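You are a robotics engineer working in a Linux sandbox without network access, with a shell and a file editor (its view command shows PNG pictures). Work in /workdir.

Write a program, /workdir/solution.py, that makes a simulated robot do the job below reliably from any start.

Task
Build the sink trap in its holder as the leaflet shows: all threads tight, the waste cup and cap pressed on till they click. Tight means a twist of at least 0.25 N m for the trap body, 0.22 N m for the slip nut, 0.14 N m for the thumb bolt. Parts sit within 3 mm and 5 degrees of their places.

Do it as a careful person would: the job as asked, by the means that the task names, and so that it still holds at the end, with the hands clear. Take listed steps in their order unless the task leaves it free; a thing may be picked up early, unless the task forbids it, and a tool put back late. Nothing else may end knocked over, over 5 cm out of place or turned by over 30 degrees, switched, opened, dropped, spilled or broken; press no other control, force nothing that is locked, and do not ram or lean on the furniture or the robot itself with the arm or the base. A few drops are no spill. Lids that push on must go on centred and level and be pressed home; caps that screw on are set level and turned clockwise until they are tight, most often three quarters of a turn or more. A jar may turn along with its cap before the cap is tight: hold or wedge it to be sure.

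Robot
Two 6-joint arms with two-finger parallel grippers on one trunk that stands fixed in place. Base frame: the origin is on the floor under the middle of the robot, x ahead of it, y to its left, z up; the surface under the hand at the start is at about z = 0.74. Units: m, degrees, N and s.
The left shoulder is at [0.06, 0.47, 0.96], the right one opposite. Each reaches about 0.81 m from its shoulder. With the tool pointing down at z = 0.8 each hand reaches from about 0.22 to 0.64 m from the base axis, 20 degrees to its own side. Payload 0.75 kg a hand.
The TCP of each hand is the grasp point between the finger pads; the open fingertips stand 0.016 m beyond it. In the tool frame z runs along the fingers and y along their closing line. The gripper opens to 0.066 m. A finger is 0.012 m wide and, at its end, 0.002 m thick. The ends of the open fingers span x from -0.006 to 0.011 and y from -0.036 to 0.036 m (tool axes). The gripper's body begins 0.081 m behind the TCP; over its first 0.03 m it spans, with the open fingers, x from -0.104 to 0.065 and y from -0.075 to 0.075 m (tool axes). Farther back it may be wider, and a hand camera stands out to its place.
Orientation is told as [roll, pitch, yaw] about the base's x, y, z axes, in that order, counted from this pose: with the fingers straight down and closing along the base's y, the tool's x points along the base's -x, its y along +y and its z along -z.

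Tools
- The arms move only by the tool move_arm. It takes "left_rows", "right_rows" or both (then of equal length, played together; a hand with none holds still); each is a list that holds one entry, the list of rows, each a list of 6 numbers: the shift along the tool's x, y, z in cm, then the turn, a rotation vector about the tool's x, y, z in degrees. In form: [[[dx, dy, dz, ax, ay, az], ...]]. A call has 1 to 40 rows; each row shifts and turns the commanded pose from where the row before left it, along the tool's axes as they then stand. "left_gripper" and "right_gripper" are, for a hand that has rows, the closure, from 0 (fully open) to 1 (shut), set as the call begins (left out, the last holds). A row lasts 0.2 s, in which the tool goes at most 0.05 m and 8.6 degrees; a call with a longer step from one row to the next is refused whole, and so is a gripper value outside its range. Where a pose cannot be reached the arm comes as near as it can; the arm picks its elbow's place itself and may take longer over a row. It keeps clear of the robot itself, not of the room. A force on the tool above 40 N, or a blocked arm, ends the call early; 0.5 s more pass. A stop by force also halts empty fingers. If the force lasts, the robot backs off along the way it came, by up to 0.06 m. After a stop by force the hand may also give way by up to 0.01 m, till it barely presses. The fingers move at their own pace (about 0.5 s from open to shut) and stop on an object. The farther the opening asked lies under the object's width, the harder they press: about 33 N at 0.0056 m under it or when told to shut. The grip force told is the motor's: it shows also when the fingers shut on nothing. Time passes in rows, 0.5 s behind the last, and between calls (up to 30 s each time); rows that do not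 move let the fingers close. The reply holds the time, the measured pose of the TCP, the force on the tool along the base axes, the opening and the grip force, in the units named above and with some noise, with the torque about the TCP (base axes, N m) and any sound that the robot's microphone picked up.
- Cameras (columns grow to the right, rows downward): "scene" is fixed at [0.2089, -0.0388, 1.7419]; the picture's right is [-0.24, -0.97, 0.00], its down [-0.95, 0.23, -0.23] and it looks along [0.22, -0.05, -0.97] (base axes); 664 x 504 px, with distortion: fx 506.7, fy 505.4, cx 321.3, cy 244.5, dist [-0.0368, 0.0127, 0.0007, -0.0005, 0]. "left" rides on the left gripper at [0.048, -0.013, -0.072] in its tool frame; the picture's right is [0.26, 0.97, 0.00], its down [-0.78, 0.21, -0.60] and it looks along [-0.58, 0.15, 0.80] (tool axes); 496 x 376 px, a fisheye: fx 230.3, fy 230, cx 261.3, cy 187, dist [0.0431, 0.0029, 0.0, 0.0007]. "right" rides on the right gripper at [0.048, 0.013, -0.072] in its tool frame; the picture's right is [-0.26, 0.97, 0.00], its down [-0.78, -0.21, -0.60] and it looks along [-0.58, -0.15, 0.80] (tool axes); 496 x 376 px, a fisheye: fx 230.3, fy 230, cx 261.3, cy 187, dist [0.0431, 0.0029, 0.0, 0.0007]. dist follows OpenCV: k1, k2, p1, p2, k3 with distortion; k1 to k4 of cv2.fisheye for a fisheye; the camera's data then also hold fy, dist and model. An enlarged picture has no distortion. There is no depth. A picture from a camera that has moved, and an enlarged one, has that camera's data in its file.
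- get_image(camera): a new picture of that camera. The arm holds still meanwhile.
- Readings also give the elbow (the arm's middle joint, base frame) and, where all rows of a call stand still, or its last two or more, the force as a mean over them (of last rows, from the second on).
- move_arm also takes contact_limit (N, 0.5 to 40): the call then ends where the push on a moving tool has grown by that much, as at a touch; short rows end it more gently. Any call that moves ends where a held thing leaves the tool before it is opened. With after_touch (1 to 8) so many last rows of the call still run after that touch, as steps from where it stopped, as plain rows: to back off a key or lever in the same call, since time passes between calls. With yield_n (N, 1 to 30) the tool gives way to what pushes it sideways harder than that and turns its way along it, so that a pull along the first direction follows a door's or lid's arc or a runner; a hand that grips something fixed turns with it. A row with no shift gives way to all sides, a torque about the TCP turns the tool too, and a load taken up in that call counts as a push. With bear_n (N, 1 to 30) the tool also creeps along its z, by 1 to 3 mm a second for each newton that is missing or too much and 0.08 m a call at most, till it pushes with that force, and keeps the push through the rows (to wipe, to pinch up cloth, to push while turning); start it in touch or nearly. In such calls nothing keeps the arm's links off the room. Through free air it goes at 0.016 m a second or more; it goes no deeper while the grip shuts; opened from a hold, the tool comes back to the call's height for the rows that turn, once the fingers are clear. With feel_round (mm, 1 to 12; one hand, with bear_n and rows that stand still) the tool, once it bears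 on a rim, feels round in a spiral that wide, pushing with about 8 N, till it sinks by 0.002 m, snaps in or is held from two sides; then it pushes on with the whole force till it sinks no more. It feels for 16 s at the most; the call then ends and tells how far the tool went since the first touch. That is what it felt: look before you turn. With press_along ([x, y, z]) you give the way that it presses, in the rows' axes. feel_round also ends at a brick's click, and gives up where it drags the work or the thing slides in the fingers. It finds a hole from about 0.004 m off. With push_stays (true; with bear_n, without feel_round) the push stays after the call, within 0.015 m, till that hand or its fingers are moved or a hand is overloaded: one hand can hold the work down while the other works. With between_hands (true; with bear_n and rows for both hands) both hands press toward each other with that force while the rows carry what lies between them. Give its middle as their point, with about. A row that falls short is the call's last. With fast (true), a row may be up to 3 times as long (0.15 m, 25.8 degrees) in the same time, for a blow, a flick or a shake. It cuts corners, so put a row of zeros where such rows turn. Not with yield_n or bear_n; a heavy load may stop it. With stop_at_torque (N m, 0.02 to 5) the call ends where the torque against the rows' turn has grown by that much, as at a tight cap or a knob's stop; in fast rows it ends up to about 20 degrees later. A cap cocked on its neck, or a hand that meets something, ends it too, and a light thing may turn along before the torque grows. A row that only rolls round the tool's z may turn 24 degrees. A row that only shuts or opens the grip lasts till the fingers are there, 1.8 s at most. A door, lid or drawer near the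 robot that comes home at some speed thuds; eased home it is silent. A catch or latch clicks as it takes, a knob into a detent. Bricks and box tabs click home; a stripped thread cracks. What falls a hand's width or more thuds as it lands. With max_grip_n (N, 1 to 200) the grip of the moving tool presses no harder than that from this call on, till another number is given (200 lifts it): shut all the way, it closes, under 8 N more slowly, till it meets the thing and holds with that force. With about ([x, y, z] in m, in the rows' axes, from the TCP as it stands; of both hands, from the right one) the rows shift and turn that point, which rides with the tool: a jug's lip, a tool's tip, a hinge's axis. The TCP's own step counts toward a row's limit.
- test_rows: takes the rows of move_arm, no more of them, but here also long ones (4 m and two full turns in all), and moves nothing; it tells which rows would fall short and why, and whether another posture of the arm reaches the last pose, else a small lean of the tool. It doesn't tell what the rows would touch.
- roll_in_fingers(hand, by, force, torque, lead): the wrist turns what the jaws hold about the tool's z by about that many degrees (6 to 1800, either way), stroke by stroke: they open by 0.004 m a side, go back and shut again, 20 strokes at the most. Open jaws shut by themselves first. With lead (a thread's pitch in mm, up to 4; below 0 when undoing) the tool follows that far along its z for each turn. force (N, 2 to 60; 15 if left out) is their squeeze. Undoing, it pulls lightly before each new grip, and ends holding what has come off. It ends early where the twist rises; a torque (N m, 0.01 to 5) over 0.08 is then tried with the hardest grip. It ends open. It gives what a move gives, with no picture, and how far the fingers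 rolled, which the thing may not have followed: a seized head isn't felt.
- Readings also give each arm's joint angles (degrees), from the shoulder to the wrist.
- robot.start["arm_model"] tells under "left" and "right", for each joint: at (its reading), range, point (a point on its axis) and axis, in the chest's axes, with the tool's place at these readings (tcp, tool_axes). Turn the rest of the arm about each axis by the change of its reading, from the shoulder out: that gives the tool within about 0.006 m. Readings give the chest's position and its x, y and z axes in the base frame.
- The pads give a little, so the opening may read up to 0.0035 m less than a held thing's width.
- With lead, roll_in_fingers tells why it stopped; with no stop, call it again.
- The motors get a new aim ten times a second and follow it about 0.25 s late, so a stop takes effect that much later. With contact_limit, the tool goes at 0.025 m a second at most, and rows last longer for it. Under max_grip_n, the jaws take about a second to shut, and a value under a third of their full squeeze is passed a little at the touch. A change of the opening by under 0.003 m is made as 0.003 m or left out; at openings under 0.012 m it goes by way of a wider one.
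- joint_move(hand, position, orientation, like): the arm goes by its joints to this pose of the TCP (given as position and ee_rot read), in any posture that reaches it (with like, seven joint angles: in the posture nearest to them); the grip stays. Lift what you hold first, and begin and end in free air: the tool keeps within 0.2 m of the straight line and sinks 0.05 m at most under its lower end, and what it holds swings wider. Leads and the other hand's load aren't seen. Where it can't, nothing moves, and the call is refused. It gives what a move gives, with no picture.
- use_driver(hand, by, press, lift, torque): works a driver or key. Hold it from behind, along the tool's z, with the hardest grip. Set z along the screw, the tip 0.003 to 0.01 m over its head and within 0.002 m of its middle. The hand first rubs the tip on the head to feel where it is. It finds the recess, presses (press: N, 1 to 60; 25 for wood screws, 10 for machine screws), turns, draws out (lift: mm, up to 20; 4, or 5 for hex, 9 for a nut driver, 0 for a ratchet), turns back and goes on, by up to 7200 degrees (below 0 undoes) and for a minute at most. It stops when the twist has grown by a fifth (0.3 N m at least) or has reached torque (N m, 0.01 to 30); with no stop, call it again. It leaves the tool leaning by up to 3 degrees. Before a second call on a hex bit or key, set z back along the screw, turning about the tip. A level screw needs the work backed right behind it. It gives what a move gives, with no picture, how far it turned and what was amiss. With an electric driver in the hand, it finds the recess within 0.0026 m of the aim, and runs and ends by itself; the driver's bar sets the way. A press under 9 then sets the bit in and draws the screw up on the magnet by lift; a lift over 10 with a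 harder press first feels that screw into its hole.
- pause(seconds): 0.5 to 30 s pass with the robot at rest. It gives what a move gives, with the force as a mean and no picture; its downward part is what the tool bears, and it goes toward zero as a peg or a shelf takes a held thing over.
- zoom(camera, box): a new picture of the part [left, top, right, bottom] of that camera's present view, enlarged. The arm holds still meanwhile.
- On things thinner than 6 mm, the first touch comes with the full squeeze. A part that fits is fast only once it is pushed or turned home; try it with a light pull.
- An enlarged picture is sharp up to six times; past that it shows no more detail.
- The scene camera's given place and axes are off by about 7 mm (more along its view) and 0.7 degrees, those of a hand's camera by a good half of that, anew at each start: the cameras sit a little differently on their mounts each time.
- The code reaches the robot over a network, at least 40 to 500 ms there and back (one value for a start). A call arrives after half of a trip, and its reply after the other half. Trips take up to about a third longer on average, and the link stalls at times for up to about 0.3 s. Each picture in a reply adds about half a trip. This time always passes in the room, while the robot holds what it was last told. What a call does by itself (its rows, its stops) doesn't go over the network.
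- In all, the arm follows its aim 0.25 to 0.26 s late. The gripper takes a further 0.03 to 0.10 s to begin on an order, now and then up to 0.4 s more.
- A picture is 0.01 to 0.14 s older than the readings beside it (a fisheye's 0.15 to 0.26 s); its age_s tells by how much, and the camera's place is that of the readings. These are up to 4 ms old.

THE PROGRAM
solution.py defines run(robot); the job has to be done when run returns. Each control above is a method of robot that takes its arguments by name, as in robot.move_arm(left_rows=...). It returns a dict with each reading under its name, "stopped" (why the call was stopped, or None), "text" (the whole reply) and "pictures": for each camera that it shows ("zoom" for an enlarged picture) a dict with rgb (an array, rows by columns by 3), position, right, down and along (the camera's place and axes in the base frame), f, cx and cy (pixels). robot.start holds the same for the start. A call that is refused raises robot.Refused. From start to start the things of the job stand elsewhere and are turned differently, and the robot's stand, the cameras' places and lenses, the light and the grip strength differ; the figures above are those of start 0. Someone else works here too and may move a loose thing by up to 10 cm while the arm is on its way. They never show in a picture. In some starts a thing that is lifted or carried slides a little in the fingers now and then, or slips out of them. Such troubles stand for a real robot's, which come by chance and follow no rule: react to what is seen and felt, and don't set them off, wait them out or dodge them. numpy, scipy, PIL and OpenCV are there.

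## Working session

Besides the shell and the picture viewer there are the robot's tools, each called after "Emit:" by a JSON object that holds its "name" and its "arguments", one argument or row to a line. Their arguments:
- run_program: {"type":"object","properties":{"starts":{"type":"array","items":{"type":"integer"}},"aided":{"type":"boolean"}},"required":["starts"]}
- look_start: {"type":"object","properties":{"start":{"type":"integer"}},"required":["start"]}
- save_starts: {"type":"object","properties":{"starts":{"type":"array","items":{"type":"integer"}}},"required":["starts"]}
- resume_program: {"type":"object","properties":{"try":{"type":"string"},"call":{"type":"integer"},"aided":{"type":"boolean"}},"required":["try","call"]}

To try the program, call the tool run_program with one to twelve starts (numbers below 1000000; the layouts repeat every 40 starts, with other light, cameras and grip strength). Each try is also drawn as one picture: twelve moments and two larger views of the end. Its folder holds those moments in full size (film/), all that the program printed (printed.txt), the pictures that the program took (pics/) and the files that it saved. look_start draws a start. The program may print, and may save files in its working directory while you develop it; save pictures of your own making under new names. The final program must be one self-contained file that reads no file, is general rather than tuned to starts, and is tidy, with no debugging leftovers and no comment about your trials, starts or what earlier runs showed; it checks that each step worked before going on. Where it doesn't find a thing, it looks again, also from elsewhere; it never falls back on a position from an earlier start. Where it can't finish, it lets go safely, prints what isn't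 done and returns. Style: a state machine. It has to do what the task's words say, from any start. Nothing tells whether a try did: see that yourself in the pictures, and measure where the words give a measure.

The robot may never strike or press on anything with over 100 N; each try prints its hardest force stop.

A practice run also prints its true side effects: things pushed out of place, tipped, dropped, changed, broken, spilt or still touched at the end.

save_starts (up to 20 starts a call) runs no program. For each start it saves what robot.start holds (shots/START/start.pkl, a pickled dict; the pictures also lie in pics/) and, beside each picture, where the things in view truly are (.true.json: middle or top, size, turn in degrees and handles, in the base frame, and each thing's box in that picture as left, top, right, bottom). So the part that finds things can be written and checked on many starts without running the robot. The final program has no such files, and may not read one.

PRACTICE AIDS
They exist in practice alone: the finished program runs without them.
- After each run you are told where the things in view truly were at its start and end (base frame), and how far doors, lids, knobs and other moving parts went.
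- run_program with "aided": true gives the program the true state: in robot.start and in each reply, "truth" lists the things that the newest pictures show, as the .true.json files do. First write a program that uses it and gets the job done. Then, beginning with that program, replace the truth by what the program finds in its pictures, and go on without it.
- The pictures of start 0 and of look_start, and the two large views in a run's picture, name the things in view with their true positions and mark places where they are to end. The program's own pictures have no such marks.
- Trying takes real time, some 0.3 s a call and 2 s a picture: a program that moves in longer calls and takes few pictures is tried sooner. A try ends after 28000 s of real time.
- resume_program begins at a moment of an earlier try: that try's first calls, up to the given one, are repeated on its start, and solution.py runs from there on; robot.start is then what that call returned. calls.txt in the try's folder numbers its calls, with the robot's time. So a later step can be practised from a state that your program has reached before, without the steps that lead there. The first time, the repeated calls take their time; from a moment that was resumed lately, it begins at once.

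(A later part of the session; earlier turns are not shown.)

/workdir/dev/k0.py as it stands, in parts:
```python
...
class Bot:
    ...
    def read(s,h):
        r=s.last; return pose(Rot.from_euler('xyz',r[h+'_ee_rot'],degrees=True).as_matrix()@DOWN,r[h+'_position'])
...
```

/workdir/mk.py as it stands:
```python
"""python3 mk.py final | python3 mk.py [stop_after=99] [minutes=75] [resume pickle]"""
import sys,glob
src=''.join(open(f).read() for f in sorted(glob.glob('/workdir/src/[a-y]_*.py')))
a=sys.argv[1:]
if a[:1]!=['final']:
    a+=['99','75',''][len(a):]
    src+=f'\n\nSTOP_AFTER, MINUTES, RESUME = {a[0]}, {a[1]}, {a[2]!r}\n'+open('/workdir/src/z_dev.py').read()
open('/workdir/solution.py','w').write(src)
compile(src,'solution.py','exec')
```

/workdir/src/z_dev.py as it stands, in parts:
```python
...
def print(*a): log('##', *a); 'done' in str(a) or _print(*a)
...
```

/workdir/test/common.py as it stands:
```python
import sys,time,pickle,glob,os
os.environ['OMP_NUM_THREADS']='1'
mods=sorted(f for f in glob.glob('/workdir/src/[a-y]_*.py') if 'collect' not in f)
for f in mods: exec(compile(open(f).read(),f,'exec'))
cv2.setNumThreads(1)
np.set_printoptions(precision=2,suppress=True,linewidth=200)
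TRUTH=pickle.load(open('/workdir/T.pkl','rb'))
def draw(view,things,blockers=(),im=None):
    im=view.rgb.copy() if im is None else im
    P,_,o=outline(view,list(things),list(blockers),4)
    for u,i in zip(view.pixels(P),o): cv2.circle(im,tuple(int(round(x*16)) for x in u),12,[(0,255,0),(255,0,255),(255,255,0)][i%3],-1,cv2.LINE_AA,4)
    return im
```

```bash
cd /workdir; cat src/i_hands.py
```

```text
# ------------------------------------------------------------------------------------------- hands

EMPTY_WIDTH = 0.8 * MM
HOVER = 30  # mm over the trap's mouth at which a part arrives
NUDGES = np.array([(0, 0), (0, 0), (1.6, 0), (-1.6, 0), (0, 1.2), (0, -1.2), (3.2, 0), (-3.2, 0)]) * MM
THREAD_PUSH = np.r_[0, 0, 0, -3 * UP]
TURN_STEP = 7 * DEG
PRESS_FORCES = (8, 14, 20, 24, 27)


@dataclass
class Progress:
    """What has happened so far to the part that is being put in."""
    setbacks: int = 0
    searches: int = 0
    replans: int = 0
    stagings: int = 0
    turned: float = 0.0
    tightenings: int = 0
    pokes: int = 0
    clicked: bool = False

    @property
    def fast(self):
        """Whether the part can no longer be lifted off the trap."""
        return self.clicked or self.turned > np.pi


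class Hands:
    """The moves that the steps are made of."""

    def __init__(self, link, world):
        self.link, self.world = link, world
        self.arms = [Arm(link, side) for side in SHOULDERS]
        self.planner = Planner(world, self.arms)
        self.parkings = {arm.side: parking(arm, View.of(link.robot.start["pictures"]["scene"]).eye)
                         for arm in self.arms}

    # Getting about and looking

    def other(self, arm):
        return self.arms[1 - self.arms.index(arm)]

    def go(self, arm, tool, **grip):
        arm.travel(self.planner.route(arm, arm.solve(tool)), **grip)

    def park(self, arm, out_of_sight=False):
        posture = self.parkings[arm.side][out_of_sight]
        if abs(arm.joints - posture).max() > 5 * DEG:
            arm.travel(self.planner.route(arm, posture))

    def look(self, arm, focus=None, doubt=()):
        return look(arm.picture(), arm, self.other(arm), self.world, focus, doubt)

    def finds(self, arm, thing, doubt, leniency):
        """Whether a look shows a loose thing. The farther it seems to be off, the clearer it has to show."""
        before = thing.pose
        quality = self.look(arm, thing, doubt).quality([thing])
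        surprise = min(norm((thing.pose - before)[:3, 3]) / (12 * MM), 1)
        return quality > max(0.6 + 0.14 * surprise - leniency, FAIR_FIT)

    def look_at_trap(self, arm, focus=None, doubt=()):
        fit = self.look(arm, focus, doubt)
        if fit.quality([thing for thing in (self.world.holder, *self.world.trap) if thing is not focus]) < POOR_FIT:
            raise Setback("the trap is not where it was")
        return fit

    def face(self, point, distances, arms):
        """Brings one of the arms' cameras over a point, with the other arm out of the way. Gives that arm."""
        arm, tool = self.planner.viewpoint(point, distances, arms)
        self.park(self.other(arm))
        self.go(arm, tool, **({} if arm.load else {"opening": FULL_OPENING}))
        return arm

    def take_bearings(self, arm, scatter):
        """A first look at the holder and the board, from a safe distance."""
        point = self.world.holder.pose[:3, 3] + np.r_[RANDOM.normal(0, scatter, 2), 0]
        self.face(point + UP * (self.world.top_near(point) - point[2]) / 2, (0.13, 0.17, 0.21), [arm])
        if not (arm.calibrated or arm.load):
            arm.calibrate()
        self.look_at_trap(arm)

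    def release(self, arm, opening):
        arm.let_go(opening)
        arm.load = None
        arm.glide(self.planner.way_out(arm), free=False)

    def get_clear(self):
        """Opens the hands that carry nothing and draws them back from the work, the upper one first."""
        for arm in sorted(self.arms, key=lambda arm: -arm.pad[2]):
            if arm.load and arm.width > EMPTY_WIDTH:
                arm.glide(self.planner.way_out(arm), free=False)
            elif arm.load or arm.pad[2] < self.world.top_near(arm.pad) + 20 * MM:
                self.release(arm, min(arm.width + 16 * MM, FULL_OPENING))
        self.world.steadied = False

    def examine(self, arm, part):
        """Looks up to three times for the part in the trap; `arm` may be looking at it already.

        Gives whether it sits right, and its pose, which is None if it is not there.
        A part that no hand has put there must be seen twice.
        """
        world, known, seen, sightings = self.world, self.world.in_trap(part), None, 0
        level, yaw = (world.levels[part.name], yaw_of(known.pose)) if known else (part.seat * MM, 0.0)
        try:
            for attempt, doubt in enumerate(((2, 1, 2), (5, 2, 4), (10, 4, 8))):
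                world.put_in_trap(part, level, yaw)
                thing = world.in_trap(part)
                if attempt or not arm:
                    point = part.middle(thing.pose)[:3, 3] + RANDOM.normal(0, 8 * MM, 3)
                    arm = self.face(point, (0.07, 0.1, 0.13), self.arms)
                fit = self.look_at_trap(arm, thing, doubt)
                tinted = shows_colour(fit.view, part, thing.pose, [arm.gripper(), *world.trap[:-1]])
                if fit.quality([thing]) > (SURE_FIT, GOOD_FIT, FAIR_FIT)[bool(known) + int(tinted)]:
                    seen = thing.pose
                    sightings += part.sits_right(inverse(world.axis(but=thing)) @ seen, level)
                    if sightings > (0 if known else 1):
                        known, yaw = thing, yaw_of(seen)
                        return True, seen
            return False, seen
        finally:
            world.take_from_trap(part)
            if known:
                world.put_in_trap(part, level, yaw)

    # Carrying

    def check_load(self, arm, view, least_fit=FAIR_FIT):
        if arm.width < EMPTY_WIDTH:
            raise Setback("it has left the fingers")
        if fit_load(view, arm, self.world) < least_fit:
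            raise Setback("it does not sit in the fingers as it should")

    def close_in(self, arm, tool):
        """Brings the open fingers round what they are to hold."""
        for _ in range(2):
            arm.settle(backed(tool, 12 * MM), 1.5 * MM, tries=3)
            arm.settle(tool, MM, tries=4, free=False)
            if arm.miss(tool) < 1.8 * MM:
                break

    def lift(self, arm, thing, grip):
        """Shuts the fingers on a loose part and lifts it."""
        arm.squeeze(0, rows=5)
        width = arm.width
        if not grip.holds(width):
            self.release(arm, grip.opening)
            del self.world.loose[thing.name]
            raise Setback(f"the fingers closed to {width / MM:.0f} mm on it")
        arm.load = Thing(thing.name, thing.shape, inverse(arm.tool) @ self.world.loose.pop(thing.name).pose)
        arm.glide(self.planner.way_out(arm))
        self.check_load(arm, arm.picture())

    def put_down(self, arm, part, rest):
        self.go(arm, raised(rest, 35 * MM) @ inverse(arm.load.pose))
        for height in (12 * MM, -0.5 * MM):
            view = arm.picture()
            with suppress(Setback):
                look(view, arm, self.other(arm), self.world)
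            self.check_load(arm, view, least_fit=0)
            arm.settle(raised(rest, height) @ inverse(arm.load.pose), 1.2 * MM, tries=3, free=height > 0)
        self.world.note_loose(part, self.world.rested(part, arm.carried().pose, 15))
        self.release(arm, min(arm.width + 16 * MM, FULL_OPENING))

    def align(self, arm, goal, tolerance):
        """Moves and looks in turn till the load is seen to be at its goal, which each look renews."""
        for _ in range(3):
            arm.settle(goal(), tolerance, tries=3)
            self.check_load(arm, self.look_at_trap(arm).view)
            if arm.miss(goal()) < 2 * tolerance:
                break
        arm.settle(goal(), tolerance, tries=4)

    def sinks_to(self, arm, tool):
        """Lowers the load, and tells whether it got there."""
        for _ in range(3):
            arm.glide(tool, step=4 * MM, free=False)
            if arm.pad[2] - apply(tool, PAD)[2] < 2.7 * MM:
                return True
        return False

    def enter(self, arm, part, spin):
        """Brings the load over the trap and lowers it as far as it goes without force.

        Where it catches, it is tried again with a nudge along or across the hand's heading.
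        """
        def tool(level, nudge=(0, 0)):
            pose = self.world.axis() @ shift(z=level * MM) @ rz(spin) @ inverse(arm.load.pose)
            return shift(*(nudge[0] * np.cross(pose[:3, 1], UP) + nudge[1] * pose[:3, 1])) @ pose

        self.go(arm, tool(part.mouth + HOVER))
        self.align(arm, partial(tool, part.mouth + HOVER), 4 * MM)
        for nudge in NUDGES:
            self.align(arm, partial(tool, part.mouth + 12), 1.5 * MM)
            self.align(arm, partial(tool, part.mouth + 4, nudge), 0.7 * MM)
            levels = np.arange(part.mouth - 5, part.entry + 1.5, -12)
            if all(self.sinks_to(arm, tool(level, nudge)) for level in levels):
                self.sinks_to(arm, tool(part.entry, nudge))
                return
        raise Setback("it does not go in")

    # Pressing and screwing

    def press(self, arm, part, progress):
        """Pushes down harder and harder till the part clicks or the fingers slide."""
        height = arm.pad[2]
        for force in PRESS_FORCES:
            arm.push_down(force)
            progress.clicked = any("snap" in sound or "click" in sound for sound in self.link.sounds)
            if progress.clicked:
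                self.world.put_in_trap(part, part.seat * MM, 0.0)
            if progress.clicked or height - arm.pad[2] > 9 * MM:
                break

    def reach_in(self, arm, tool, opening):
        """Brings the fingers to a pose on the trap, which each look renews."""
        self.go(arm, backed(tool(), STAND_OFF), opening=opening)
        self.look_at_trap(arm)
        arm.glide(backed(tool(), 28 * MM))
        self.look_at_trap(arm)
        self.close_in(arm, tool())

    def poke(self, part, progress):
        """Presses a part that sits loosely in the trap home with the fingertips."""
        def tool():
            return self.world.axis() @ shift(z=part.entry * MM + 4 * MM) @ held

        ways = [(arm, held) for arm in self.arms for held in grasps(part, part.poke)]
        costs = [self.planner.entering_costs(arm, part, held[None], part.poke.width * MM) for arm, held in ways]
        best = np.argmin([cost.min() for _, cost in costs])
        (arm, held), (spins, cost) = ways[best], costs[best]
        held = rz(spins[cost.argmin()]) @ held
        self.park(self.other(arm))
        self.reach_in(arm, tool, part.poke.width * MM)
        arm.glide(raised(tool(), -6 * MM), free=False)
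        self.press(arm, part, progress)
        progress.pokes += 1
        arm.send([arm.aim_for(arm.joints)] * 3)
        arm.glide(raised(tool(), 8 * MM), free=False)
        self.release(arm, FULL_OPENING)
        return arm

    def centre(self, part):
        """Shuts the fingers gently round a ring that hangs askew, from three sides, so that it drops into place."""
        def tool(turn=0.0):
            held = part.poke.tool(sweep.start - turn, sweep.pitch, sweep.flip)
            return self.world.axis() @ shift(z=part.seat * MM) @ held

        sweep = self.planner.sweep(self.arms, part, part.poke)
        arm = sweep.arm
        self.park(self.other(arm))
        self.reach_in(arm, tool, FULL_OPENING)
        for turn in np.linspace(0, min(sweep.span, np.pi / 2), 3):
            arm.settle(tool(turn), 1.2 * MM, tries=3, free=False)
            arm.squeeze(0, force=8, rows=6)
            arm.let_go(FULL_OPENING)
        self.release(arm, FULL_OPENING)
        return arm

    def start_thread(self, arm, part, progress):
        """Gives the part that the fingers hold on its thread a first turn."""
        axis, turns = self.world.axis(), np.arange(6) * TURN_STEP
        arm.push_down(3)
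        path = arm.solve(axis @ rz(-turns) @ inverse(axis) @ arm.tool)
        reach = np.cumprod(np.isfinite(strain(path[1:]))).sum()
        arm.follow(path[:reach + 1], wrench=THREAD_PUSH)
        self.run_down(part, progress, turns[reach])

    def steady(self, arm, held):
        """Takes hold of the waste cup, so that it cannot turn."""
        self.reach_in(arm, lambda: self.world.axis() @ held, FULL_OPENING)
        arm.squeeze(0, rows=5)
        self.world.steadied = True
        if not PARTS["waste cup"].grips[1].holds(arm.width):
            raise Setback("the helping hand has no hold on the waste cup")

    def run_down(self, part, progress, turn):
        """Notes that a part went farther down its thread."""
        progress.turned += turn
        share = min(progress.turned / (part.turns * 2 * np.pi), 1)
        yaw = yaw_of(self.world.in_trap(part).pose) - turn
        self.world.put_in_trap(part, (part.entry + (part.seat - part.entry) * share) * MM, yaw)

    def tighten(self, part, sweep, progress):
        """Turns a part clockwise, stroke by stroke, and tells whether its twist has grown well beyond tight.

        The joints' friction shows in the twist, so a first stroke with open fingers learns it at each heading.
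        While the thread runs free the grip is so light that it would slip; near the end the hand turns by steps.
        """
        arm, grip = sweep.arm, part.grips[0]
        turns = np.linspace(0, sweep.span, int(sweep.span / TURN_STEP) + 2)
        every, end, twists = list(range(1, len(turns))), part.turns * 2 * np.pi, []

        def tool(turn=0.0):
            level = self.world.axis() @ shift(z=self.world.levels[part.name])
            return level @ grip.tool(sweep.start - turn, sweep.pitch, sweep.flip)

        def stroke(stops, height=0.0):
            """Turns the hand from stop to stop, and yields each with the twist felt there."""
            path = arm.solve(raised(tool(turns), height))
            for last, stop in zip((0, *stops), stops):
                arm.follow(path[last + 1:stop + 1], wrench=THREAD_PUSH)
                yield stop, arm.twist_felt

        self.reach_in(arm, lambda: raised(tool(), 5 * MM), grip.opening)
        friction, stop = dict(stroke(every, 5 * MM)), every[-1]
        for count in range(int((max(end - progress.turned, end / 2) + 4 * np.pi) / sweep.span)):
            arm.follow(arm.solve(raised(tool(turns[stop - 1::-1]), 2 * MM)))
            if count % 2 == 0:
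                self.look_at_trap(arm, self.world.in_trap(part), (0.2, 0.4, 1.0))
            arm.settle(tool(), 1.2 * MM, tries=3, free=False)
            stepping = progress.turned + sweep.span > end or sum(twists[-1:]) > 0.6 * part.tight
            arm.squeeze(0, 200 if stepping else 3 * part.tight / grip.width / MM, rows=5)
            if not grip.holds(arm.width):
                raise Setback(f"the fingers closed to {arm.width / MM:.0f} mm on it")
            for stop, twist in stroke(every if stepping else every[-1:]):
                twists.append(twist - friction[stop])
                if is_tight(twists, part.tight):
                    break
            arm.let_go(grip.opening)
            self.run_down(part, progress, turns[stop])
            if is_tight(twists, part.tight):
                break
        self.release(arm, grip.opening)
        return is_tight(twists, part.tight)


def is_tight(twists, tight):
    """Whether the twist has gone well beyond tight, or has stayed high while the hardest grip slips.

    It is read with the hand at rest, when it has eased from its peak.
    """
    bars = {1: max(tight + 0.12, 0.3), 3: tight + 0.07, 8: tight + 0.02, 36: 0.7 * tight}
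    return any(len(twists) >= count and np.mean(twists[-count:]) > least for count, least in bars.items())
```

```bash
cd /workdir; cat src/h_planning.py; cat test/sv1.py test/sv2.py
```

```text
# ---------------------------------------------------------------------------------------- planning

STAND_OFF = 62 * MM
STEEPEST = 72 * DEG  # the most that a hand leans when it picks or places
LEEWAY = 3 * MM  # by which a part may sit deeper in the fingers than planned
STAGING_COST = 6.0  # of putting a part down to take it anew, in units of strain
SHARED_REACH = (0.38, 0.0)  # where both hands get at a thing most easily
OUTLET_TO_THE_FRONT = np.pi + 7.5 * DEG  # how the trap body starts on its thread to end as the leaflet shows


@dataclass
class Pick:
    """How to take a part, and where to put it down first if it cannot go straight into the trap."""
    arm: Arm
    grip: Grip
    pose: np.ndarray  # of the part, among those that look alike
    tool: np.ndarray
    rest: np.ndarray
    cost: float


@dataclass
class Sweep:
    """How a hand holds a part in the trap, and over which headings it can turn it clockwise."""
    arm: Arm
    pitch: float
    flip: float
    start: float
    span: float
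    cost: float


@cache
def grasps(part, grip):
    """The tool's poses in the part's frame, without those that differ only by the part's symmetry."""
    headings = circle(24)[:24 // part.sides] if part.sides else [0.0]
    return np.array([grip.tool(heading, pitch * DEG, flip)
                     for heading, pitch, flip in product(headings, grip.pitches, (0, np.pi))])


class Planner:
    """Chooses arms, grasps and paths by what they cost in strain and in closeness to other things."""

    def __init__(self, world, arms):
        self.world, self.arms = world, arms

    def crowding(self, centres, radii, near=(), others=(), margin=5 * MM):
        """The cost of coming close to things, infinite at a touch. Fingers may come near some of them."""
        ground = self.world.ground_level(centres.reshape(-1, 3)).reshape(centres.shape[:-1])
        close = np.minimum(centres[..., 2] - radii - ground, clearance(centres, radii, near))
        apart = clearance(centres, radii, [*self.world.obstacles(but=near), *others], 4 * margin + 20 * MM)
        room = (np.minimum(apart, close + 5 * MM) / (margin + 0.4 * radii)).min(-1)
        touch = (np.minimum(apart, close) < 0.3 * radii - 0.5 * MM).any(-1)
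        return np.where(touch, np.inf, 6 * np.maximum(1 - room, 0) ** 2)

    def costs(self, arm, tools, stand_offs, width, near=(), others=(), steepest=STEEPEST, margin=5 * MM):
        """The cost of bringing the tool to each pose from its stand-off; infinite where that cannot be."""
        pitch = np.pi - tilt_of(tools)
        costs, upright = np.full(pitch.shape, np.inf), pitch < steepest
        joints, before = arm.solve(tools[upright]), arm.solve(stand_offs[upright])
        effort = strain(joints) + strain(before) / 2 + ((pitch[upright] / steepest - 0.45) / 0.36) ** 2
        usable = (effort < 20) & (abs(joints - before).max(-1) < 60 * DEG)
        effort[usable] += self.crowding(*arm.balls(joints[usable], width), near, others, margin)
        usable &= effort < 20
        effort[usable] += self.crowding(*arm.balls(before[usable], width), (), others, margin + 12 * MM) / 2
        costs[upright] = np.where(usable, effort, np.inf)
        return costs

    # Taking parts and bringing them in

    def resting_costs(self, arm, part, pose, tools, width):
        """For tool poses that hold the part where it rests outside the trap."""
        near = [Thing(part.name, part.shape, pose), *self.world.trap]
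        return self.costs(arm, tools, backed(tools, STAND_OFF), width, near)

    def entering_costs(self, arm, part, held, width, leeway=0.0):
        """The part's spins on the trap's axis, and the cost of each with each way (columns) to hold it."""
        spins = circle(4) if part.sides == 4 else circle(24) + OUTLET_TO_THE_FRONT
        tools = (self.world.axis() @ shift(z=part.entry * MM + leeway) @ rz(spins))[:, None] @ held
        near = [*self.world.trap, Thing(part.name, part.shape, shift(z=-1))]
        costs = self.costs(arm, tools, raised(tools, (part.mouth + 30 - part.entry) * MM), width, near)
        costs += 1.5 * (tools[..., 2, 0] > 0)  # a camera on the high side sees little under the part
        if part.turns:
            costs = 0.6 * costs + 0.2 * (np.roll(costs, 1, 0) + np.roll(costs, 2, 0))
        if part.sides == 1:
            costs[1:] += 3 * STAGING_COST
        return spins, costs

    def rests(self, part):
        """Poses in which the part can be put down: for each way to turn it, a few level spots with room around."""
        world, rests = self.world, []
        spots = apply(world.board.pose, np.c_[grid(range(-8, 4), range(-18, 19)) * 0.02, np.zeros(444)])
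        spots[:, 2] = world.ground_level(spots, fittings=False)
        others = [world.fittings(), *world.obstacles(but=[part])]
        turns = list(rz(circle(4 if part.sides == 1 else 1))) if part.stands else []
        for roll in part.lying:
            turns += list(rz(circle(8)) @ ry(np.pi / 2) @ rz(roll * DEG))
        for turn in grounded(part, turns):
            skin = apply(turn, part.shape.skin[::7])
            footprint = spots[:, None] + skin + 10 * MM * unit(skin * (1, 1, 0))
            levels = world.ground_level(footprint.reshape(-1, 3)).reshape(len(spots), -1)
            room = clearance(spots[:, None] + skin, 0, others, 60 * MM).min(1)
            merit = room - 0.2 * norm(spots[:, :2] - SHARED_REACH)
            merit[(np.ptp(levels, axis=1) > MM) | (room < 15 * MM)] = -np.inf
            for _ in range(6):
                if np.isfinite(merit.max()):
                    rests.append(shift(*spots[merit.argmax()]) @ turn)
                    merit[norm(spots - spots[merit.argmax()]) < 0.1] = -np.inf
        return rests

    def put_down(self, arm, part, wanted):
        """Where the arm can let go of its load: in the wanted rest, else in any, else a little above one."""
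        def cheapest(rest):
            poses = part.alike(rest)
            tools = poses @ inverse(arm.load.pose)
            costs = self.costs(arm, tools, backed(tools, STAND_OFF), arm.width + 16 * MM, self.world.trap)
            return costs.min(), poses[costs.argmin()]

        choices = [] if wanted is None else list(product([[wanted]], (0, LEEWAY)))
        for rests, height in choices + list(product([self.rests(part)], LEEWAY * np.array([0, 1, 3, 7]))):
            cost, pose = min([(np.inf, None)] + [cheapest(raised(rest, height)) for rest in rests], key=itemgetter(0))
            if np.isfinite(cost):
                return pose
        raise Setback("there is no place to put it down")

    def cost_of(self, part, pick, tool):
        """What a pick costs with the tool in this pose, now that the part has been seen from nearby."""
        pose = self.world.loose[part.name].pose
        cost = self.resting_costs(pick.arm, part, pose, tool[None], pick.grip.opening)[0]
        if pick.rest is None:
            cost += self.entering_costs(pick.arm, part, inverse(pose) @ tool[None], pick.grip.width * MM)[1].min()
        return cost

    def pick(self, part, restlessness=0.0, stagings=0):
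        """The cheapest way to take a loose part and get it into the trap; restlessness varies the choice."""
        hands = list(product(self.arms, part.grips))
        ways = [(arm, grip, held) for arm, grip in hands for held in grasps(part, grip)]

        def holding(pose):
            return np.hstack([self.resting_costs(arm, part, pose, part.alike(pose)[:, None] @ grasps(part, grip),
                                                 grip.opening) for arm, grip in hands])

        pose = self.world.loose[part.name].pose
        taking = holding(pose)
        taking += restlessness * RANDOM.random(taking.shape)
        ahead = np.hstack([self.entering_costs(arm, part, grasps(part, grip), grip.width * MM)[1].min(0)
                           for arm, grip in hands])
        detour, next_rests = STAGING_COST * (1 + stagings), [None] * len(ways)
        rests = self.rests(part) if (taking + ahead).min() > detour + 1 else []
        resting = np.array([holding(rest).min(0) for rest in rests])
        for _ in range(2 if rests else 0):
            staged = detour + resting + (resting + ahead).min(1)[:, None]
            for way in np.flatnonzero(staged.min(0) < ahead):
                ahead[way], next_rests[way] = staged[:, way].min(), rests[staged[:, way].argmin()]
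        alike, way = np.unravel_index(np.argmin(taking + ahead), taking.shape)
        if not np.isfinite(taking[alike, way] + ahead[way]):
            raise Setback("no hand can take it from where it lies")
        arm, grip, held = ways[way]
        turned = part.alike(pose)[alike]
        return Pick(arm, grip, spun_like(turned, pose), turned @ held, next_rests[way], taking[alike, way] + ahead[way])

    # Turning parts

    def sweep(self, arms, part, grip, others=()):
        """The best arm, pitch and range of headings for going round a part that is in the trap."""
        headings, sweeps = circle(72), []
        for arm, pitch, flip in product(arms, np.array(FROM_THE_TOP[:6]) * DEG, (0, np.pi)):
            tools = self.world.axis() @ shift(z=part.seat * MM) @ grip.tool(headings, pitch, flip)
            costs = self.costs(arm, tools, backed(tools, STAND_OFF), grip.opening, self.world.trap, others)
            for steps in range(6, 25, 2):
                windows = np.array([np.roll(costs, step) for step in range(steps + 1)])
                total = (windows.max(0) + windows.mean(0)) / 2 + 3 * 24 / steps + 1.5 * (flip > 0)
                sweeps.append(Sweep(arm, pitch, flip, headings[total.argmin()], steps * 5 * DEG, total.min()))
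        return min(sweeps, key=lambda sweep: sweep.cost)

    def steadying(self, part):
        """For turning a part with one hand while the other holds the waste cup: sweep, helper, helper's grasp."""
        cup = PARTS["waste cup"]
        held = cup.grips[1].tool(circle(36)[:, None], np.array([52, 60, 68, 80, 90]) * DEG).reshape(-1, 4, 4)
        held = shift(z=cup.seat * MM) @ np.vstack([held, held @ shift(*PAD) @ rz(np.pi) @ shift(*-PAD)])
        tools, plans = self.world.axis() @ held, []
        for arm, helper in permutations(self.arms):
            costs = self.costs(helper, tools, backed(tools, STAND_OFF), FULL_OPENING, self.world.trap,
                               steepest=150 * DEG)
            for k in np.argsort(costs)[:12:2]:
                if np.isfinite(costs[k]):
                    sweep = self.sweep([arm], part, part.grips[0], [helper.body(helper.solve(tools[k]))])
                    plans.append((costs[k] + sweep.cost, sweep, helper, held[k]))
        if not any(np.isfinite(plan[0]) for plan in plans):
            raise Setback("there is no room for both hands at the trap")
        return min(plans, key=itemgetter(0))[1:]

    # Getting about

    def viewpoint(self, point, distances, arms):
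        """The arm and the tool pose from which a point is seen most easily."""
        aimed = shift(*point) @ hand_pose(circle(24)[:, None], np.array([8, 20, 32, 44]) * DEG)
        tools = np.vstack([backed(aimed, distance).reshape(-1, 4, 4) for distance in distances])
        costs = np.array([self.costs(arm, tools, tools, FULL_OPENING, margin=40 * MM) for arm in arms])
        costs += 8 * norm(tools[:, :3, 3] - point)
        if not np.isfinite(costs.min()):
            raise Setback("no hand can get a look at the place")
        which, best = np.unravel_index(costs.argmin(), costs.shape)
        return arms[which], tools[best]

    def way_out(self, arm):
        """Where the hand goes to get clear of the work: back along its fingers or else up; with a load, up."""
        lowest = apply(arm.carried().pose, arm.load.shape.skin)[:, 2].min() if arm.load else arm.pad[2]
        lifted = raised(arm.tool, max(self.world.top_near(arm.pad) + 30 * MM - lowest, 10 * MM))
        ways = np.array([lifted] if arm.load else [backed(arm.tool, STAND_OFF), lifted, backed(arm.tool, 30 * MM)])
        others = [other.body() for other in self.arms if other is not arm]
        joints = arm.solve(ways)
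        costs = np.minimum(strain(joints), 30) + np.where(np.isfinite(joints).all(1), 6 * np.arange(len(ways)), np.inf)
        costs += np.minimum(self.crowding(*arm.balls(np.nan_to_num(joints), arm.width), (), others), 60)
        return ways[costs.argmin()]

    def route(self, arm, goal):
        """Joint postures that lead the arm and its load clear of everything to the goal."""
        if not np.isfinite(goal).all():
            raise Setback(f"the {arm.side} arm cannot reach so far")
        others = [other.body() for other in self.arms if other is not arm]
        ends = [arm.joints, goal]
        vias = [arm.solve(raised(arm.tool_at(end), height)) for end in ends for height in (0.05, 0.12, 0.22)]
        vias += [np.r_[end[0], np.array([-20, 100, 0, 70, 0]) * DEG] for end in ends]
        stops = ends + [via for via in vias if np.isfinite(strain(via))]

        def length(start, end):
            return norm((stops[end] - stops[start]) * (1, 1, 1, 0.4, 0.4, 0.4)) + 0.1

        @cache
        def risk(start, end):
            path = np.linspace(stops[start], stops[end], 2 + int(length(start, end) / (2.5 * DEG)))[1:]
            margin = (22 if arm.has_bearings else 45) * MM
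            return self.crowding(*arm.balls(path, arm.width, loaded=True), (), others, margin).sum() / 4

        def total(measure, path):
            return sum(map(measure, path, path[1:]))

        paths = [(0, *between, 1) for count in range(4) for between in permutations(range(2, len(stops)), count)]
        least, best = np.inf, None
        for path in sorted(paths, key=partial(total, length)):
            if total(length, path) < least and total(length, path) + total(risk, path) < least:
                least, best = total(length, path) + total(risk, path), path
        if best is None:
            raise Setback(f"the {arm.side} arm finds no free way")
        return [stops[stop] for stop in best[1:]]


def parking(arm, eye):
    """The arm's resting posture beside the board, and the one that hides least from the scene camera."""
    inward = -np.sign(SHOULDERS[arm.side][1])
    postures = [backward(arm.side, shift(0.40, -0.52 * inward, 1.02) @ hand_pose(0.0, 10 * DEG))]
    postures += [np.array([waist * inward, -25, 115, 0, 90, 0]) * DEG for waist in (0, -60, 80)]
    rays = unit(np.c_[grid(np.linspace(0.26, 0.66, 9), np.linspace(-0.48, 0.36, 18)), np.full(162, BOARD_TOP)] - eye)
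    centres, radii = arm.balls(np.array(postures), FULL_OPENING)
    covered = (norm(np.cross((centres - eye)[:, :, None], rays)) < radii[:, None] + 10 * MM).any(1).sum(1)
    return postures[0], postures[np.argmin(covered + np.arange(len(postures)) * 1.5)]


exec(open('/workdir/test/replay.py').read())
run=sys.argv[1]
f=min(glob.glob(f'/workdir/runs/{run}/L/scene*.pkl'),key=lambda f:int(f.split('scene')[1][:-4]))
a=undump(f); mk=lambda: View(a[0],a[1],a[2],a[3].copy())
w=World(); w.board.pose=blue_board(mk()); v=mk(); locate_board(v,w); w.holder.pose=w.board.pose; locate_leaflet(v,w); locate_holder(v,w)
find_parts(v,w,STEPS,WORK_AREA)
for n,t in w.loose.items():
    ft=Fit(v,[t],[w.holder],part_freedoms(t,.1,.1)).refine(); print(n,(t.pose[:3,3]*1e3).round(),round(tilt_of(t.pose)/DEG),ft.quality().round(2),ft.weakest().round(2))
im=v.rgb.copy(); P,_,o=outline(v,[w.board,w.holder,w.leaflet,*w.loose.values()],[],6)
for u,i in zip(v.pixels(P),o): cv2.circle(im,tuple(int(round(x*16)) for x in u),12,(255,0,255),-1,cv2.LINE_AA,4)
cv2.imwrite('/tmp/m.png',im[...,::-1])
exec(open('/workdir/test/replay.py').read())
run='039_start12'
f=min(glob.glob(f'/workdir/runs/{run}/L/scene*.pkl'),key=lambda f:int(f.split('scene')[1][:-4]))
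a=undump(f); mk=lambda: View(a[0],a[1],a[2],a[3].copy())
w=World(); w.board.pose=blue_board(mk()); v=mk(); locate_board(v,w); w.holder.pose=w.board.pose; locate_leaflet(v,w); locate_holder(v,w)
p=PARTS['dip tube']; pose=shift(*v.on_level(np.array([[503,653]]),BOARD_TOP)[0]); print(pose[:3,3])
bl=[w.leaflet,w.holder]
r=fit_loose(v,w,p,pose,bl); print(r[:2],r[2][:3,3],tilt_of(r[2])/DEG)
th=Thing('dip tube',p.shape,pose); ft=fit_alone(v,[th],bl,part_freedoms(th,.7,2.5)); print(ft.quality(),ft.evidence()); th.pose=ft.placed(th)
core=apply(th.pose,p.shape.core); print(v.masks['pale'].take(v.index(v.pixels(core))).mean(), len(core))
for k,ps in enumerate(scan(v,w,p,WORK_AREA,bl,False)[:30]): print(k,ps[:3,3].round(3),round(tilt_of(ps)/DEG))
im=big(v,[th],[],th.pose[:3,3]+.04*UP,half=80)
u=v.pixels(th.pose[:3,3]+.04*UP).astype(int); m=v.masks['pale'][u[1]-80:u[1]+80,u[0]-80:u[0]+80]
save([im,np.dstack([cv2.resize(m.astype(np.uint8)*255,(480,480),interpolation=0)]*3)])
spots,pixel=free_spots(v,w,p,WORK_AREA,bl)
d=norm(spots-th.pose[:3,3]); print('nearest spot',d.min()*1e3,len(spots),pixel*1e3, 0.115*pixel*v.focal)
pts,tg,_=outline(v,[th],[],8*MM/pixel); print('true score',v.closeness(v.index(v.pixels(pts))[:,None],v.normals(pts,tg),7)-.4*len(pts),len(pts))
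window=int(norm(np.subtract(*p.shape.bounds))/pixel); u=v.pixels(th.pose[:3,3]+.025*UP).astype(int)
print(window,[cv2.blur(im.astype(np.float32),(window,window))[u[1],u[0]] for im in (v.edge_map[0],v.masks['pale'])],1.2/window)
```

```bash
cd /workdir; cat src/z_dev.py; cat test/survey.py; grep -n "STRAINER" -A8 src/b_shapes.py | head -40
```

```text
# ---- development logging (not part of the final program)
import pickle, time, os, io, sys, traceback
np.set_printoptions(precision=1, suppress=True, linewidth=220, sign=' ')
cv2.setNumThreads(1)
DEV = dict(calls=0, pics=0, looks=0, job=None, truth={})
_print = print
def log(*a):
    with open('out.txt', 'a') as f: f.write(' '.join(str(x) for x in a) + '\n')
def print(*a): log('##', *a); 'done' in str(a) or _print(*a)
class _P(pickle.Pickler):
    def persistent_id(s, o):
        if isinstance(o, Link): return ('link', '')
        if isinstance(o, Part): return ('part', o.name)
        if isinstance(o, (Shape, type)):
            for k, v in globals().items():
                if v is o: return ('g', k)
def dump(o, f):
    with open(f, 'wb') as h: _P(h).dump(o)
def undump(f, link=None):
    class U(pickle.Unpickler):
        def persistent_load(s, p): return link if p[0] == 'link' else PARTS[p[1]] if p[0] == 'part' else globals()[p[1]]
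    return U(open(f, 'rb')).load()
def wrap_(cls, name):
    def deco(fn):
        old = getattr(cls, name) if cls else globals()[name]
        new = lambda *a, **k: fn(old, *a, **k)
        new.__name__ = name
        setattr(cls, name, new) if cls else globals().__setitem__(name, new)
    return deco
def clock(): return round(DEV['job'].link.readings['clock'], 1)
@wrap_(Link, 'call')
def _(old, s, control, **k):
    DEV['calls'] += 1; n = len(s.sounds); r = old(s, control, **k)
    for t in r.get('truth') or []: DEV['truth'].setdefault(t['name'], [])
    for name in {t['name'] for t in r.get('truth') or []}: DEV['truth'][name] = [t for t in r['truth'] if t['name'] == name]
    if s.sounds[n:]: log('   SOUND', DEV['calls'], s.sounds[n:])
    if r.get('stopped') or 'out of reach' in r['text']: log('   STOP', DEV['calls'], control, [l for l in r['text'].split('\n') if not l.startswith(('clock', 'left_', 'right_', 'chest'))])
    return r
def truth_err(w, thing):
    T = DEV['truth']; n = 'sealing ring' if 'ring' in thing.name else thing.name
    if n not in T or 'holder0' not in DEV: return ''
    m = apply(inverse(w.board.pose), apply(thing.pose, np.array([.0147 * (n == 'trap body'), 0, PARTS[thing.name].height / 2]))) + DEV['holder0']
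    t = min(T[n], key=lambda t: norm(m - t['centre']))
    return f"err{(m - t['centre']) * 1e3} tilt {tilt_of(thing.pose) / DEG:.0f}/{t.get('tilt')}"
@wrap_(None, 'look')
def _(old, view, arm, other, world, focus=None, doubt=()):
    DEV['looks'] = n = DEV['pics']; t0 = time.process_time(); T0 = arm.tool; f0 = focus.pose if focus else None
    dump((arm, other, world, focus, doubt, {k: v for k, v in arm.link.readings.items() if k not in ('pictures', 'truth')}), f'L/{n:03d}.pkl')
    try: fit = old(view, arm, other, world, focus, doubt)
    except Setback: log(f'  look{n} FAILED'); sketch(n, DEV['view'], arm, other, world); raise
    d = twist_between(T0, arm.tool); st = [t for t in (world.holder, *world.trap) if t is not focus]
    log(f'  look{n} {arm.side[0]} q{fit.quality():.2f} st{fit.quality(st):.2f} d{norm(d[:3]) / DEG:.1f}° {d[3:] * 1e3}', f'focus{fit.quality([focus]):.2f} {(focus.pose - f0)[:3, 3] * 1e3} {norm(twist_between(f0, focus.pose)[:3]) / DEG:.0f}° {truth_err(world, focus)}' if focus else 'top ' + truth_err(world, world.trap[-1]) if world.trap else '', f'{time.process_time() - t0:.1f}s')
    sketch(n, fit.view, arm, other, world); return fit
@wrap_(Arm, 'picture')
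def _(old, s):
    v = DEV['view'] = old(s); DEV['pics'] += 1; cv2.imwrite(f"L/{DEV['pics']:03d}_0.png", v.rgb[..., ::-1]); dump((v.focal, v.centre), f"L/{DEV['pics']:03d}_0.cam"); return v
def sketch(n, view, arm, other, world):
    im = view.rgb.copy(); things = [world.board, world.holder, *world.trap, *world.loose.values()] + ([arm.carried()] if arm.load else [])
    P, _, o = outline(view, things, [arm.gripper(), other.gripper()], 5)
    for u, i in zip(view.pixels(P), o): cv2.circle(im, tuple(int(round(x * 16)) for x in u), 12, [(0, 255, 0), (255, 0, 255), (255, 255, 0)][i % 3], -1, cv2.LINE_AA, 4)
    cv2.imwrite(f'L/d{n}.jpg', im[..., ::-1])
@wrap_(None, 'fit_load')
def _(old, view, arm, world):
    dump((arm, DEV['job'].hands.other(arm), world, None, (), {k: v for k, v in arm.link.readings.items() if k not in ('pictures', 'truth')}), f"L/{DEV['pics']:03d}l.pkl")
    p = arm.load.pose; q = old(view, arm, world); d = twist_between(p @ shift(z=0), arm.load.pose)
    log(f'   load{DEV["pics"]} q{q:.2f} w{arm.width * 1e3:.1f} {d[:3] / DEG} {d[3:] * 1e3} {truth_err(world, arm.carried())}'); sketch(f"{DEV['pics']}l", view, arm, DEV['job'].hands.other(arm), world); return q
@wrap_(Arm, 'glide')
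def _(old, s, goal, *a, **k):
    old(s, goal, *a, **k); log(f'    glide#{DEV["calls"]} z{(s.pad[2] - BOARD_TOP) * 1e3:.1f} {(s.pad - apply(goal, PAD)) * 1e3} {norm(twist_between(s.tool, goal)[:3]) / DEG:.1f}° F{np.array(s.reading("ft_force"))}')
@wrap_(Arm, 'travel')
def _(old, s, stops, **k):
    old(s, stops, **k); log(f'    travel#{DEV["calls"]} {s.side[0]} {len(stops)} to{np.degrees(stops[-1]).round()} off{np.degrees(s.joints - stops[-1])}')
@wrap_(Arm, 'squeeze')
def _(old, s, *a, **k):
    old(s, *a, **k); log(f'    squeeze#{DEV["calls"]} w{s.width * 1e3:.1f} gf{s.reading("grip_force")}')
@wrap_(Arm, 'push_down')
def _(old, s, force, **k):
    old(s, force, **k); log(f'    push#{DEV["calls"]} {force} pad{(s.pad - DEV["job"].world.axis()[:3, 3]) * 1e3} F{np.array(s.reading("ft_force"))} w{s.width * 1e3:.1f}')
@wrap_(Hands, 'run_down')
def _(old, s, part, progress, turn):
    old(s, part, progress, turn); t = DEV['truth'].get(part.name, [{}])[0]
    log(f'   stroke#{DEV["calls"]} t{clock()} turned {progress.turned / DEG:.0f} Mz', ' '.join(DEV.pop('mz', [])), 'truth', t.get('yaw'), t.get('centre', [0] * 3)[2])
@wrap_(Arm, 'follow')
def _(old, s, path, free=True, wrench=None, **k):
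    old(s, path, free, wrench, **k)
    if wrench is not None: DEV.setdefault('mz', []).append(f'{s.twist_felt * 100:.0f}' + (f"@{DEV['truth'].get(DEV['job'].part.name, [{}])[0].get('yaw', 0):.0f}" if DEV['job'].part.name == 'thumb bolt' and DEV['job'].progress.turned > 28 else ''))
@wrap_(Planner, 'pick')
def _(old, s, part, *a):
    k = old(s, part, *a); h = inverse(k.pose) @ k.tool
    log(f'  pick {k.arm.side} {(np.pi - tilt_of(h)) / DEG:.0f}{"f" * int(h[2, 0] > 0)} cost {k.cost:.1f} at {k.pose[:3, 3] * 1e3} tilt {tilt_of(k.pose) / DEG:.0f}', '' if k.rest is None else f'rest {k.rest[:3, 3] * 1e3} {tilt_of(k.rest) / DEG:.0f}'); return k
@wrap_(Hands, 'tighten')
def _(old, s, part, sw, progress):
    log(f'  sweep {sw.arm.side} {sw.pitch / DEG:.0f} {sw.flip / DEG:.0f} start {sw.start / DEG:.0f} span {sw.span / DEG:.0f} cost {sw.cost:.1f}'); return old(s, part, sw, progress)
@wrap_(Part, 'sits_right')
def _(old, s, pose, level):
    r = old(s, pose, level); log(f'  sits {r} {pose[:3, 3] * 1e3} level {level * 1e3:.1f} tilt {tilt_of(pose) / DEG:.1f}'); return r
@wrap_(None, 'stitched_view')
def _(old, *a):
    v = old(*a); dump((v.rgb, v.focal, v.centre, v.pose), f'L/scene{DEV["calls"]}.pkl'); return v
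def state_(name):
    @wrap_(Job, name)
    def _(old, s):
        if name in ('plan', 'screw', 'insert', 'recover', 'inspect'): dump((s, DEV['calls'], DEV['looks'], DEV['pics'], DEV.get('holder0'), name), f'L/job{DEV["calls"]}.pkl')
        if (len(STEPS) - len(s.todo) >= STOP_AFTER) or time.time() - DEV['t0'] > 60 * MINUTES: log('DEV STOP'); return None
        log(f'{name} [{s.part.name if s.todo else ""}] call {DEV["calls"]} t{clock()} real {time.time() - DEV["t0"]:.0f} cpu {time.process_time():.0f}')
        try: r = old(s)
        except Setback: raise
        except Exception: log(traceback.format_exc()); raise
        if name == 'survey':
            for p in s.todo: log('   ', p.name, truth_err(s.world, s.world.loose[p.name]) if p.name in s.world.loose else 'MISSING')
        return r
for n in 'prepare survey search plan take look_around stage insert inspect screw press centre tick_off recover finish give_up'.split(): state_(n)
def run(robot):
    os.makedirs('L', exist_ok=True); DEV['t0'] = time.time()
    if RESUME:
        link = Link(robot); job, DEV['calls'], DEV['looks'], DEV['pics'], h0, name = undump(RESUME, link); DEV['job'] = job
        if h0 is not None: DEV['holder0'] = h0
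        return job.run(getattr(job, name))
    for t in robot.start.get('truth') or []:
        DEV['truth'].setdefault(t['name'], []).append(t)
        if t['name'] == 'trap holder': DEV['holder0'] = np.array([t['centre'][0], t['centre'][1], BOARD_TOP])
    job = DEV['job'] = Job(robot); job.run(job.prepare)
    log('END', clock(), 'real', round(time.time() - DEV['t0']))
exec(open('/workdir/test/replay.py').read())
import multiprocessing as mp
def gain(f,rgb):
    g=white_balance(cv2.imread('/'.join(f.split('/')[:4])+'/pics/000_scene.png')[...,::-1].copy()); return np.minimum(rgb*g+.5,255).astype(np.uint8) if int(f.split("/")[3][:3])<39 else rgb
def mkv(f,a): return View(gain(f,a[0]),a[1],a[2],a[3].copy())
def one(f):
    s=int(f.split('start')[1].split('/')[0]); t=time.process_time(); w=World()
    if f.endswith('survey.pkl'): d=pickle.load(open(f,'rb')); w.board.pose=blue_board(mkv(f,d['whole'])); mk=lambda:mkv(f,d['tiles'])
    else: mk=lambda:mkv(f,undump(f)); w.board.pose=blue_board(mk())
    v=mk()
    try: locate_board(v,w); w.holder.pose=w.board.pose; locate_leaflet(v,w); locate_holder(v,w)
    except Setback as e: return f'{s} {e}'
    b0=w.board.pose.copy(); v2=mk(); w.board.pose=shift(.012,-.008)@b0@rz(.02); locate_board(v2,w); again=twist_between(b0,w.board.pose); w.board.pose=b0
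    t1=time.process_time(); find_parts(v,w,STEPS,WORK_AREA); T=TRUTH[s%40]; c=np.array(T['trap holder']['centre']); msg=''; worst=0
    for p in STEPS:
        if p.name not in w.loose: msg+=f' MISSING {p.name};'; continue
        th=w.loose[p.name]; m=apply(inverse(w.holder.pose),apply(th.pose,np.array([.0147*(p.sides==1),0,p.height/2])))+[c[0],c[1],BOARD_TOP]
        tr=min([x for n,x in T.items() if x['name'] in p.name],key=lambda x:norm(m-x['centre'])); e=(m-tr['centre'])*1e3; ti=tilt_of(th.pose)/DEG
        if norm(e)>4.5 or abs(ti-tr['tilt'])>7: msg+=f' {p.name} {e.round()} tilt {ti:.0f}/{tr["tilt"]};'
        else: worst=max(worst,norm(e))
        if p.name=='dip tube' and ti>30: msg+=f' tube foot {apply(inverse(w.board.pose),th.pose[:3,3]).round(3)} top {apply(inverse(w.board.pose),apply(th.pose,UP*.095)).round(3)}'
    return f'{f[14:25]} {t1-t:.1f}+{time.process_time()-t1:.1f}s worst {worst:.1f} again {again[2]/DEG:.2f} {again[3:5]*1e3} {msg}'
fs=sorted(glob.glob('/workdir/runs/*/survey.pkl'))+[min(g,key=lambda f:int(f.split('scene')[1][:-4])) for d in sorted(glob.glob('/workdir/runs/03[6-9]_*')+glob.glob('/workdir/runs/04*')) for g in [glob.glob(d+'/L/scene*.pkl')] if g]
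fs=[f for f in fs if len(sys.argv)<2 or any(a in f for a in sys.argv[1:])]
with mp.Pool(2) as P:
    for r in P.imap(one,fs): print(r,flush=True)
191:STRAINER = Shape(
192-    lines=rims((30, 17), (18.3, 17), (30, 15), (19, 0)),
193-    flanks=[(19, 1.5, 13.5)],
194-    tubes=[(18.3, 30, 15, 17), (18.3, 19, 0, 15), (0, 19, 0, 2)])
195-THUMB_BOLT = Shape(
196-    lines=[rim(*size, count=32) for size in ((9.6, 12), (8.6, 42), (2, 0))],
197-    flanks=[(9.6, 12.5, 39.5), (2.75, 2.5, 9.5)],
198-    tubes=[(0, 9.6, 12, 41), (0, 8.6, 41, 42), (0, 2.75, 1.5, 12)])
199-WASTE_CAP = Shape(
```

```bash
cd /workdir; cat test/replay.py | head -60; cat > /tmp/tilts.py <<'E'
exec(open('/workdir/test/replay.py').read())
for s in range(40):
    print(s, [(n, round(t['tilt']), round(t['centre'][2],3)) for n,t in TRUTH[s].items() if t.get('tilt') is not None and 3<t['tilt'] and 'leaf' not in n and not (n=='thumb bolt' and abs(t['tilt']-90)<3)])
E
python3 mk.py 99 105; python3 /tmp/tilts.py
```

```text
exec(open('/workdir/test/common.py').read())
class RLink:
    def __init__(s): s.readings=None; s.sounds=[]
def undump(f,link=None):
    class U(pickle.Unpickler):
        def persistent_load(s,p): return link if p[0]=='link' else PARTS[p[1]] if p[0]=='part' else globals()[p[1]]
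    return U(open(f,'rb')).load()
def load(run,n,k=0):
    link=RLink(); arm,other,world,focus,doubt,rd=undump(f'/workdir/runs/{run}/L/{n:03d}.pkl',link); link.readings=rd
    f=sorted(glob.glob(f'/workdir/runs/{run}/L/{n:03d}_*.png'))[k]; foc,c=undump(f[:-3]+'cam'); rgb=cv2.imread(f)[...,::-1]
    arm.picture=lambda: View(rgb,foc,c,arm.tool@arm.mount)
    return arm,other,world,focus,doubt
def big(view,things,blockers,centre,half=110,z=3,spacing=3):
    u=view.pixels(centre); x0,y0=(u-half).astype(int); M=np.array([[z,0,-z*x0+(z-1)/2],[0,z,-z*y0+(z-1)/2]],float)
    im=cv2.warpAffine(view.rgb,M,(2*half*z,2*half*z),flags=cv2.INTER_CUBIC)
    P,_,o=outline(view,list(things),list(blockers),spacing)
    for p,i in zip(view.pixels(P),o): cv2.circle(im,tuple(int(round(x*16)) for x in M@np.r_[p,1]),16,[(0,200,0),(255,0,255),(255,128,0)][i%3],-1,cv2.LINE_AA,4)
    return im
def save(ims,cols=2):
    ims=list(ims)+[ims[0]*0]*(-len(ims)%cols)
    cv2.imwrite('/tmp/m.png',np.vstack([np.hstack(ims[i:i+cols]) for i in range(0,len(ims),cols)])[...,::-1])
def relook(run,n,k=0):
    arm,other,world,focus,doubt=load(run,n,k)
    for t in world.trap:
        if t.name=='waste cup': world.levels[t.name]=.1715
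    return look(arm.picture(),arm,other,world,focus,doubt),arm,other,world,focus
0 [('trap body', 90, 0.776)]
1 [('trap body', 90, 0.776)]
2 [('waste cap', 17, 0.753)]
3 [('red washer', 15, 0.748), ('slip nut', 14, 0.756), ('thumb bolt', 113, 0.756)]
4 [('waste strainer', 18, 0.754), ('slip nut', 18, 0.757)]
5 [('red washer', 18, 0.749), ('trap body', 109, 0.768), ('slip nut', 12, 0.755)]
6 [('red washer', 18, 0.749), ('trap body', 90, 0.776)]
7 [('trap body', 90, 0.776)]
8 [('red washer', 18, 0.749)]
9 [('trap body', 90, 0.776)]
10 [('red washer', 15, 0.749), ('trap body', 90, 0.776)]
11 [('red washer', 23, 0.751), ('trap body', 90, 0.776), ('waste cap', 18, 0.753)]
12 [('red washer', 15, 0.748), ('trap body', 90, 0.776)]
13 [('waste strainer', 17, 0.753), ('trap body', 90, 0.776), ('slip nut', 12, 0.755), ('thumb bolt', 122, 0.759)]
14 [('dip tube', 90, 0.756), ('trap body', 90, 0.776), ('waste cap', 16, 0.752)]
15 [('trap body', 90, 0.773)]
16 [('waste strainer', 24, 0.755), ('trap body', 90, 0.776)]
17 [('red washer', 18, 0.749), ('trap body', 90, 0.776), ('slip nut', 11, 0.755)]
18 [('dip tube', 90, 0.756), ('red washer', 20, 0.75), ('waste strainer', 24, 0.755), ('trap body', 80, 0.773), ('waste cap', 14, 0.752)]
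19 [('dip tube', 90, 0.756), ('red washer', 14, 0.748), ('trap body', 90, 0.776)]
20 [('trap body', 90, 0.776)]
21 [('red washer', 19, 0.75), ('trap body', 90, 0.776), ('slip nut', 15, 0.756)]
22 [('trap body', 108, 0.768), ('waste cap', 19, 0.753)]
23 [('trap body', 90, 0.776), ('thumb bolt', 114, 0.757)]
24 [('waste strainer', 15, 0.753), ('trap body', 90, 0.768), ('waste cap', 23, 0.754)]
25 [('dip tube', 90, 0.756), ('trap body', 113, 0.768), ('waste cap', 15, 0.752)]
26 [('waste strainer', 15, 0.753), ('slip nut', 15, 0.756)]
27 [('waste strainer', 25, 0.756), ('trap body', 90, 0.776)]
28 [('trap body', 90, 0.776), ('slip nut', 12, 0.755)]
29 [('trap body', 90, 0.776)]
30 [('trap body', 90, 0.768), ('slip nut', 15, 0.756), ('waste cap', 19, 0.753)]
31 [('trap body', 79, 0.774)]
32 [('slip nut', 17, 0.757), ('waste cap', 17, 0.753)]
33 [('sediment cup', 12, 0.772), ('red washer', 20, 0.75), ('trap body', 90, 0.776), ('slip nut', 15, 0.756)]
34 [('trap body', 90, 0.776)]
35 [('trap body', 99, 0.766)]
36 [('slip nut', 14, 0.756)]
37 [('waste strainer', 15, 0.753), ('trap body', 90, 0.776), ('waste cap', 18, 0.753)]
38 [('red washer', 24, 0.751), ('trap body', 90, 0.776), ('waste cap', 19, 0.754)]
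39 [('waste strainer', 21, 0.754), ('trap body', 90, 0.776), ('slip nut', 15, 0.756)]
```

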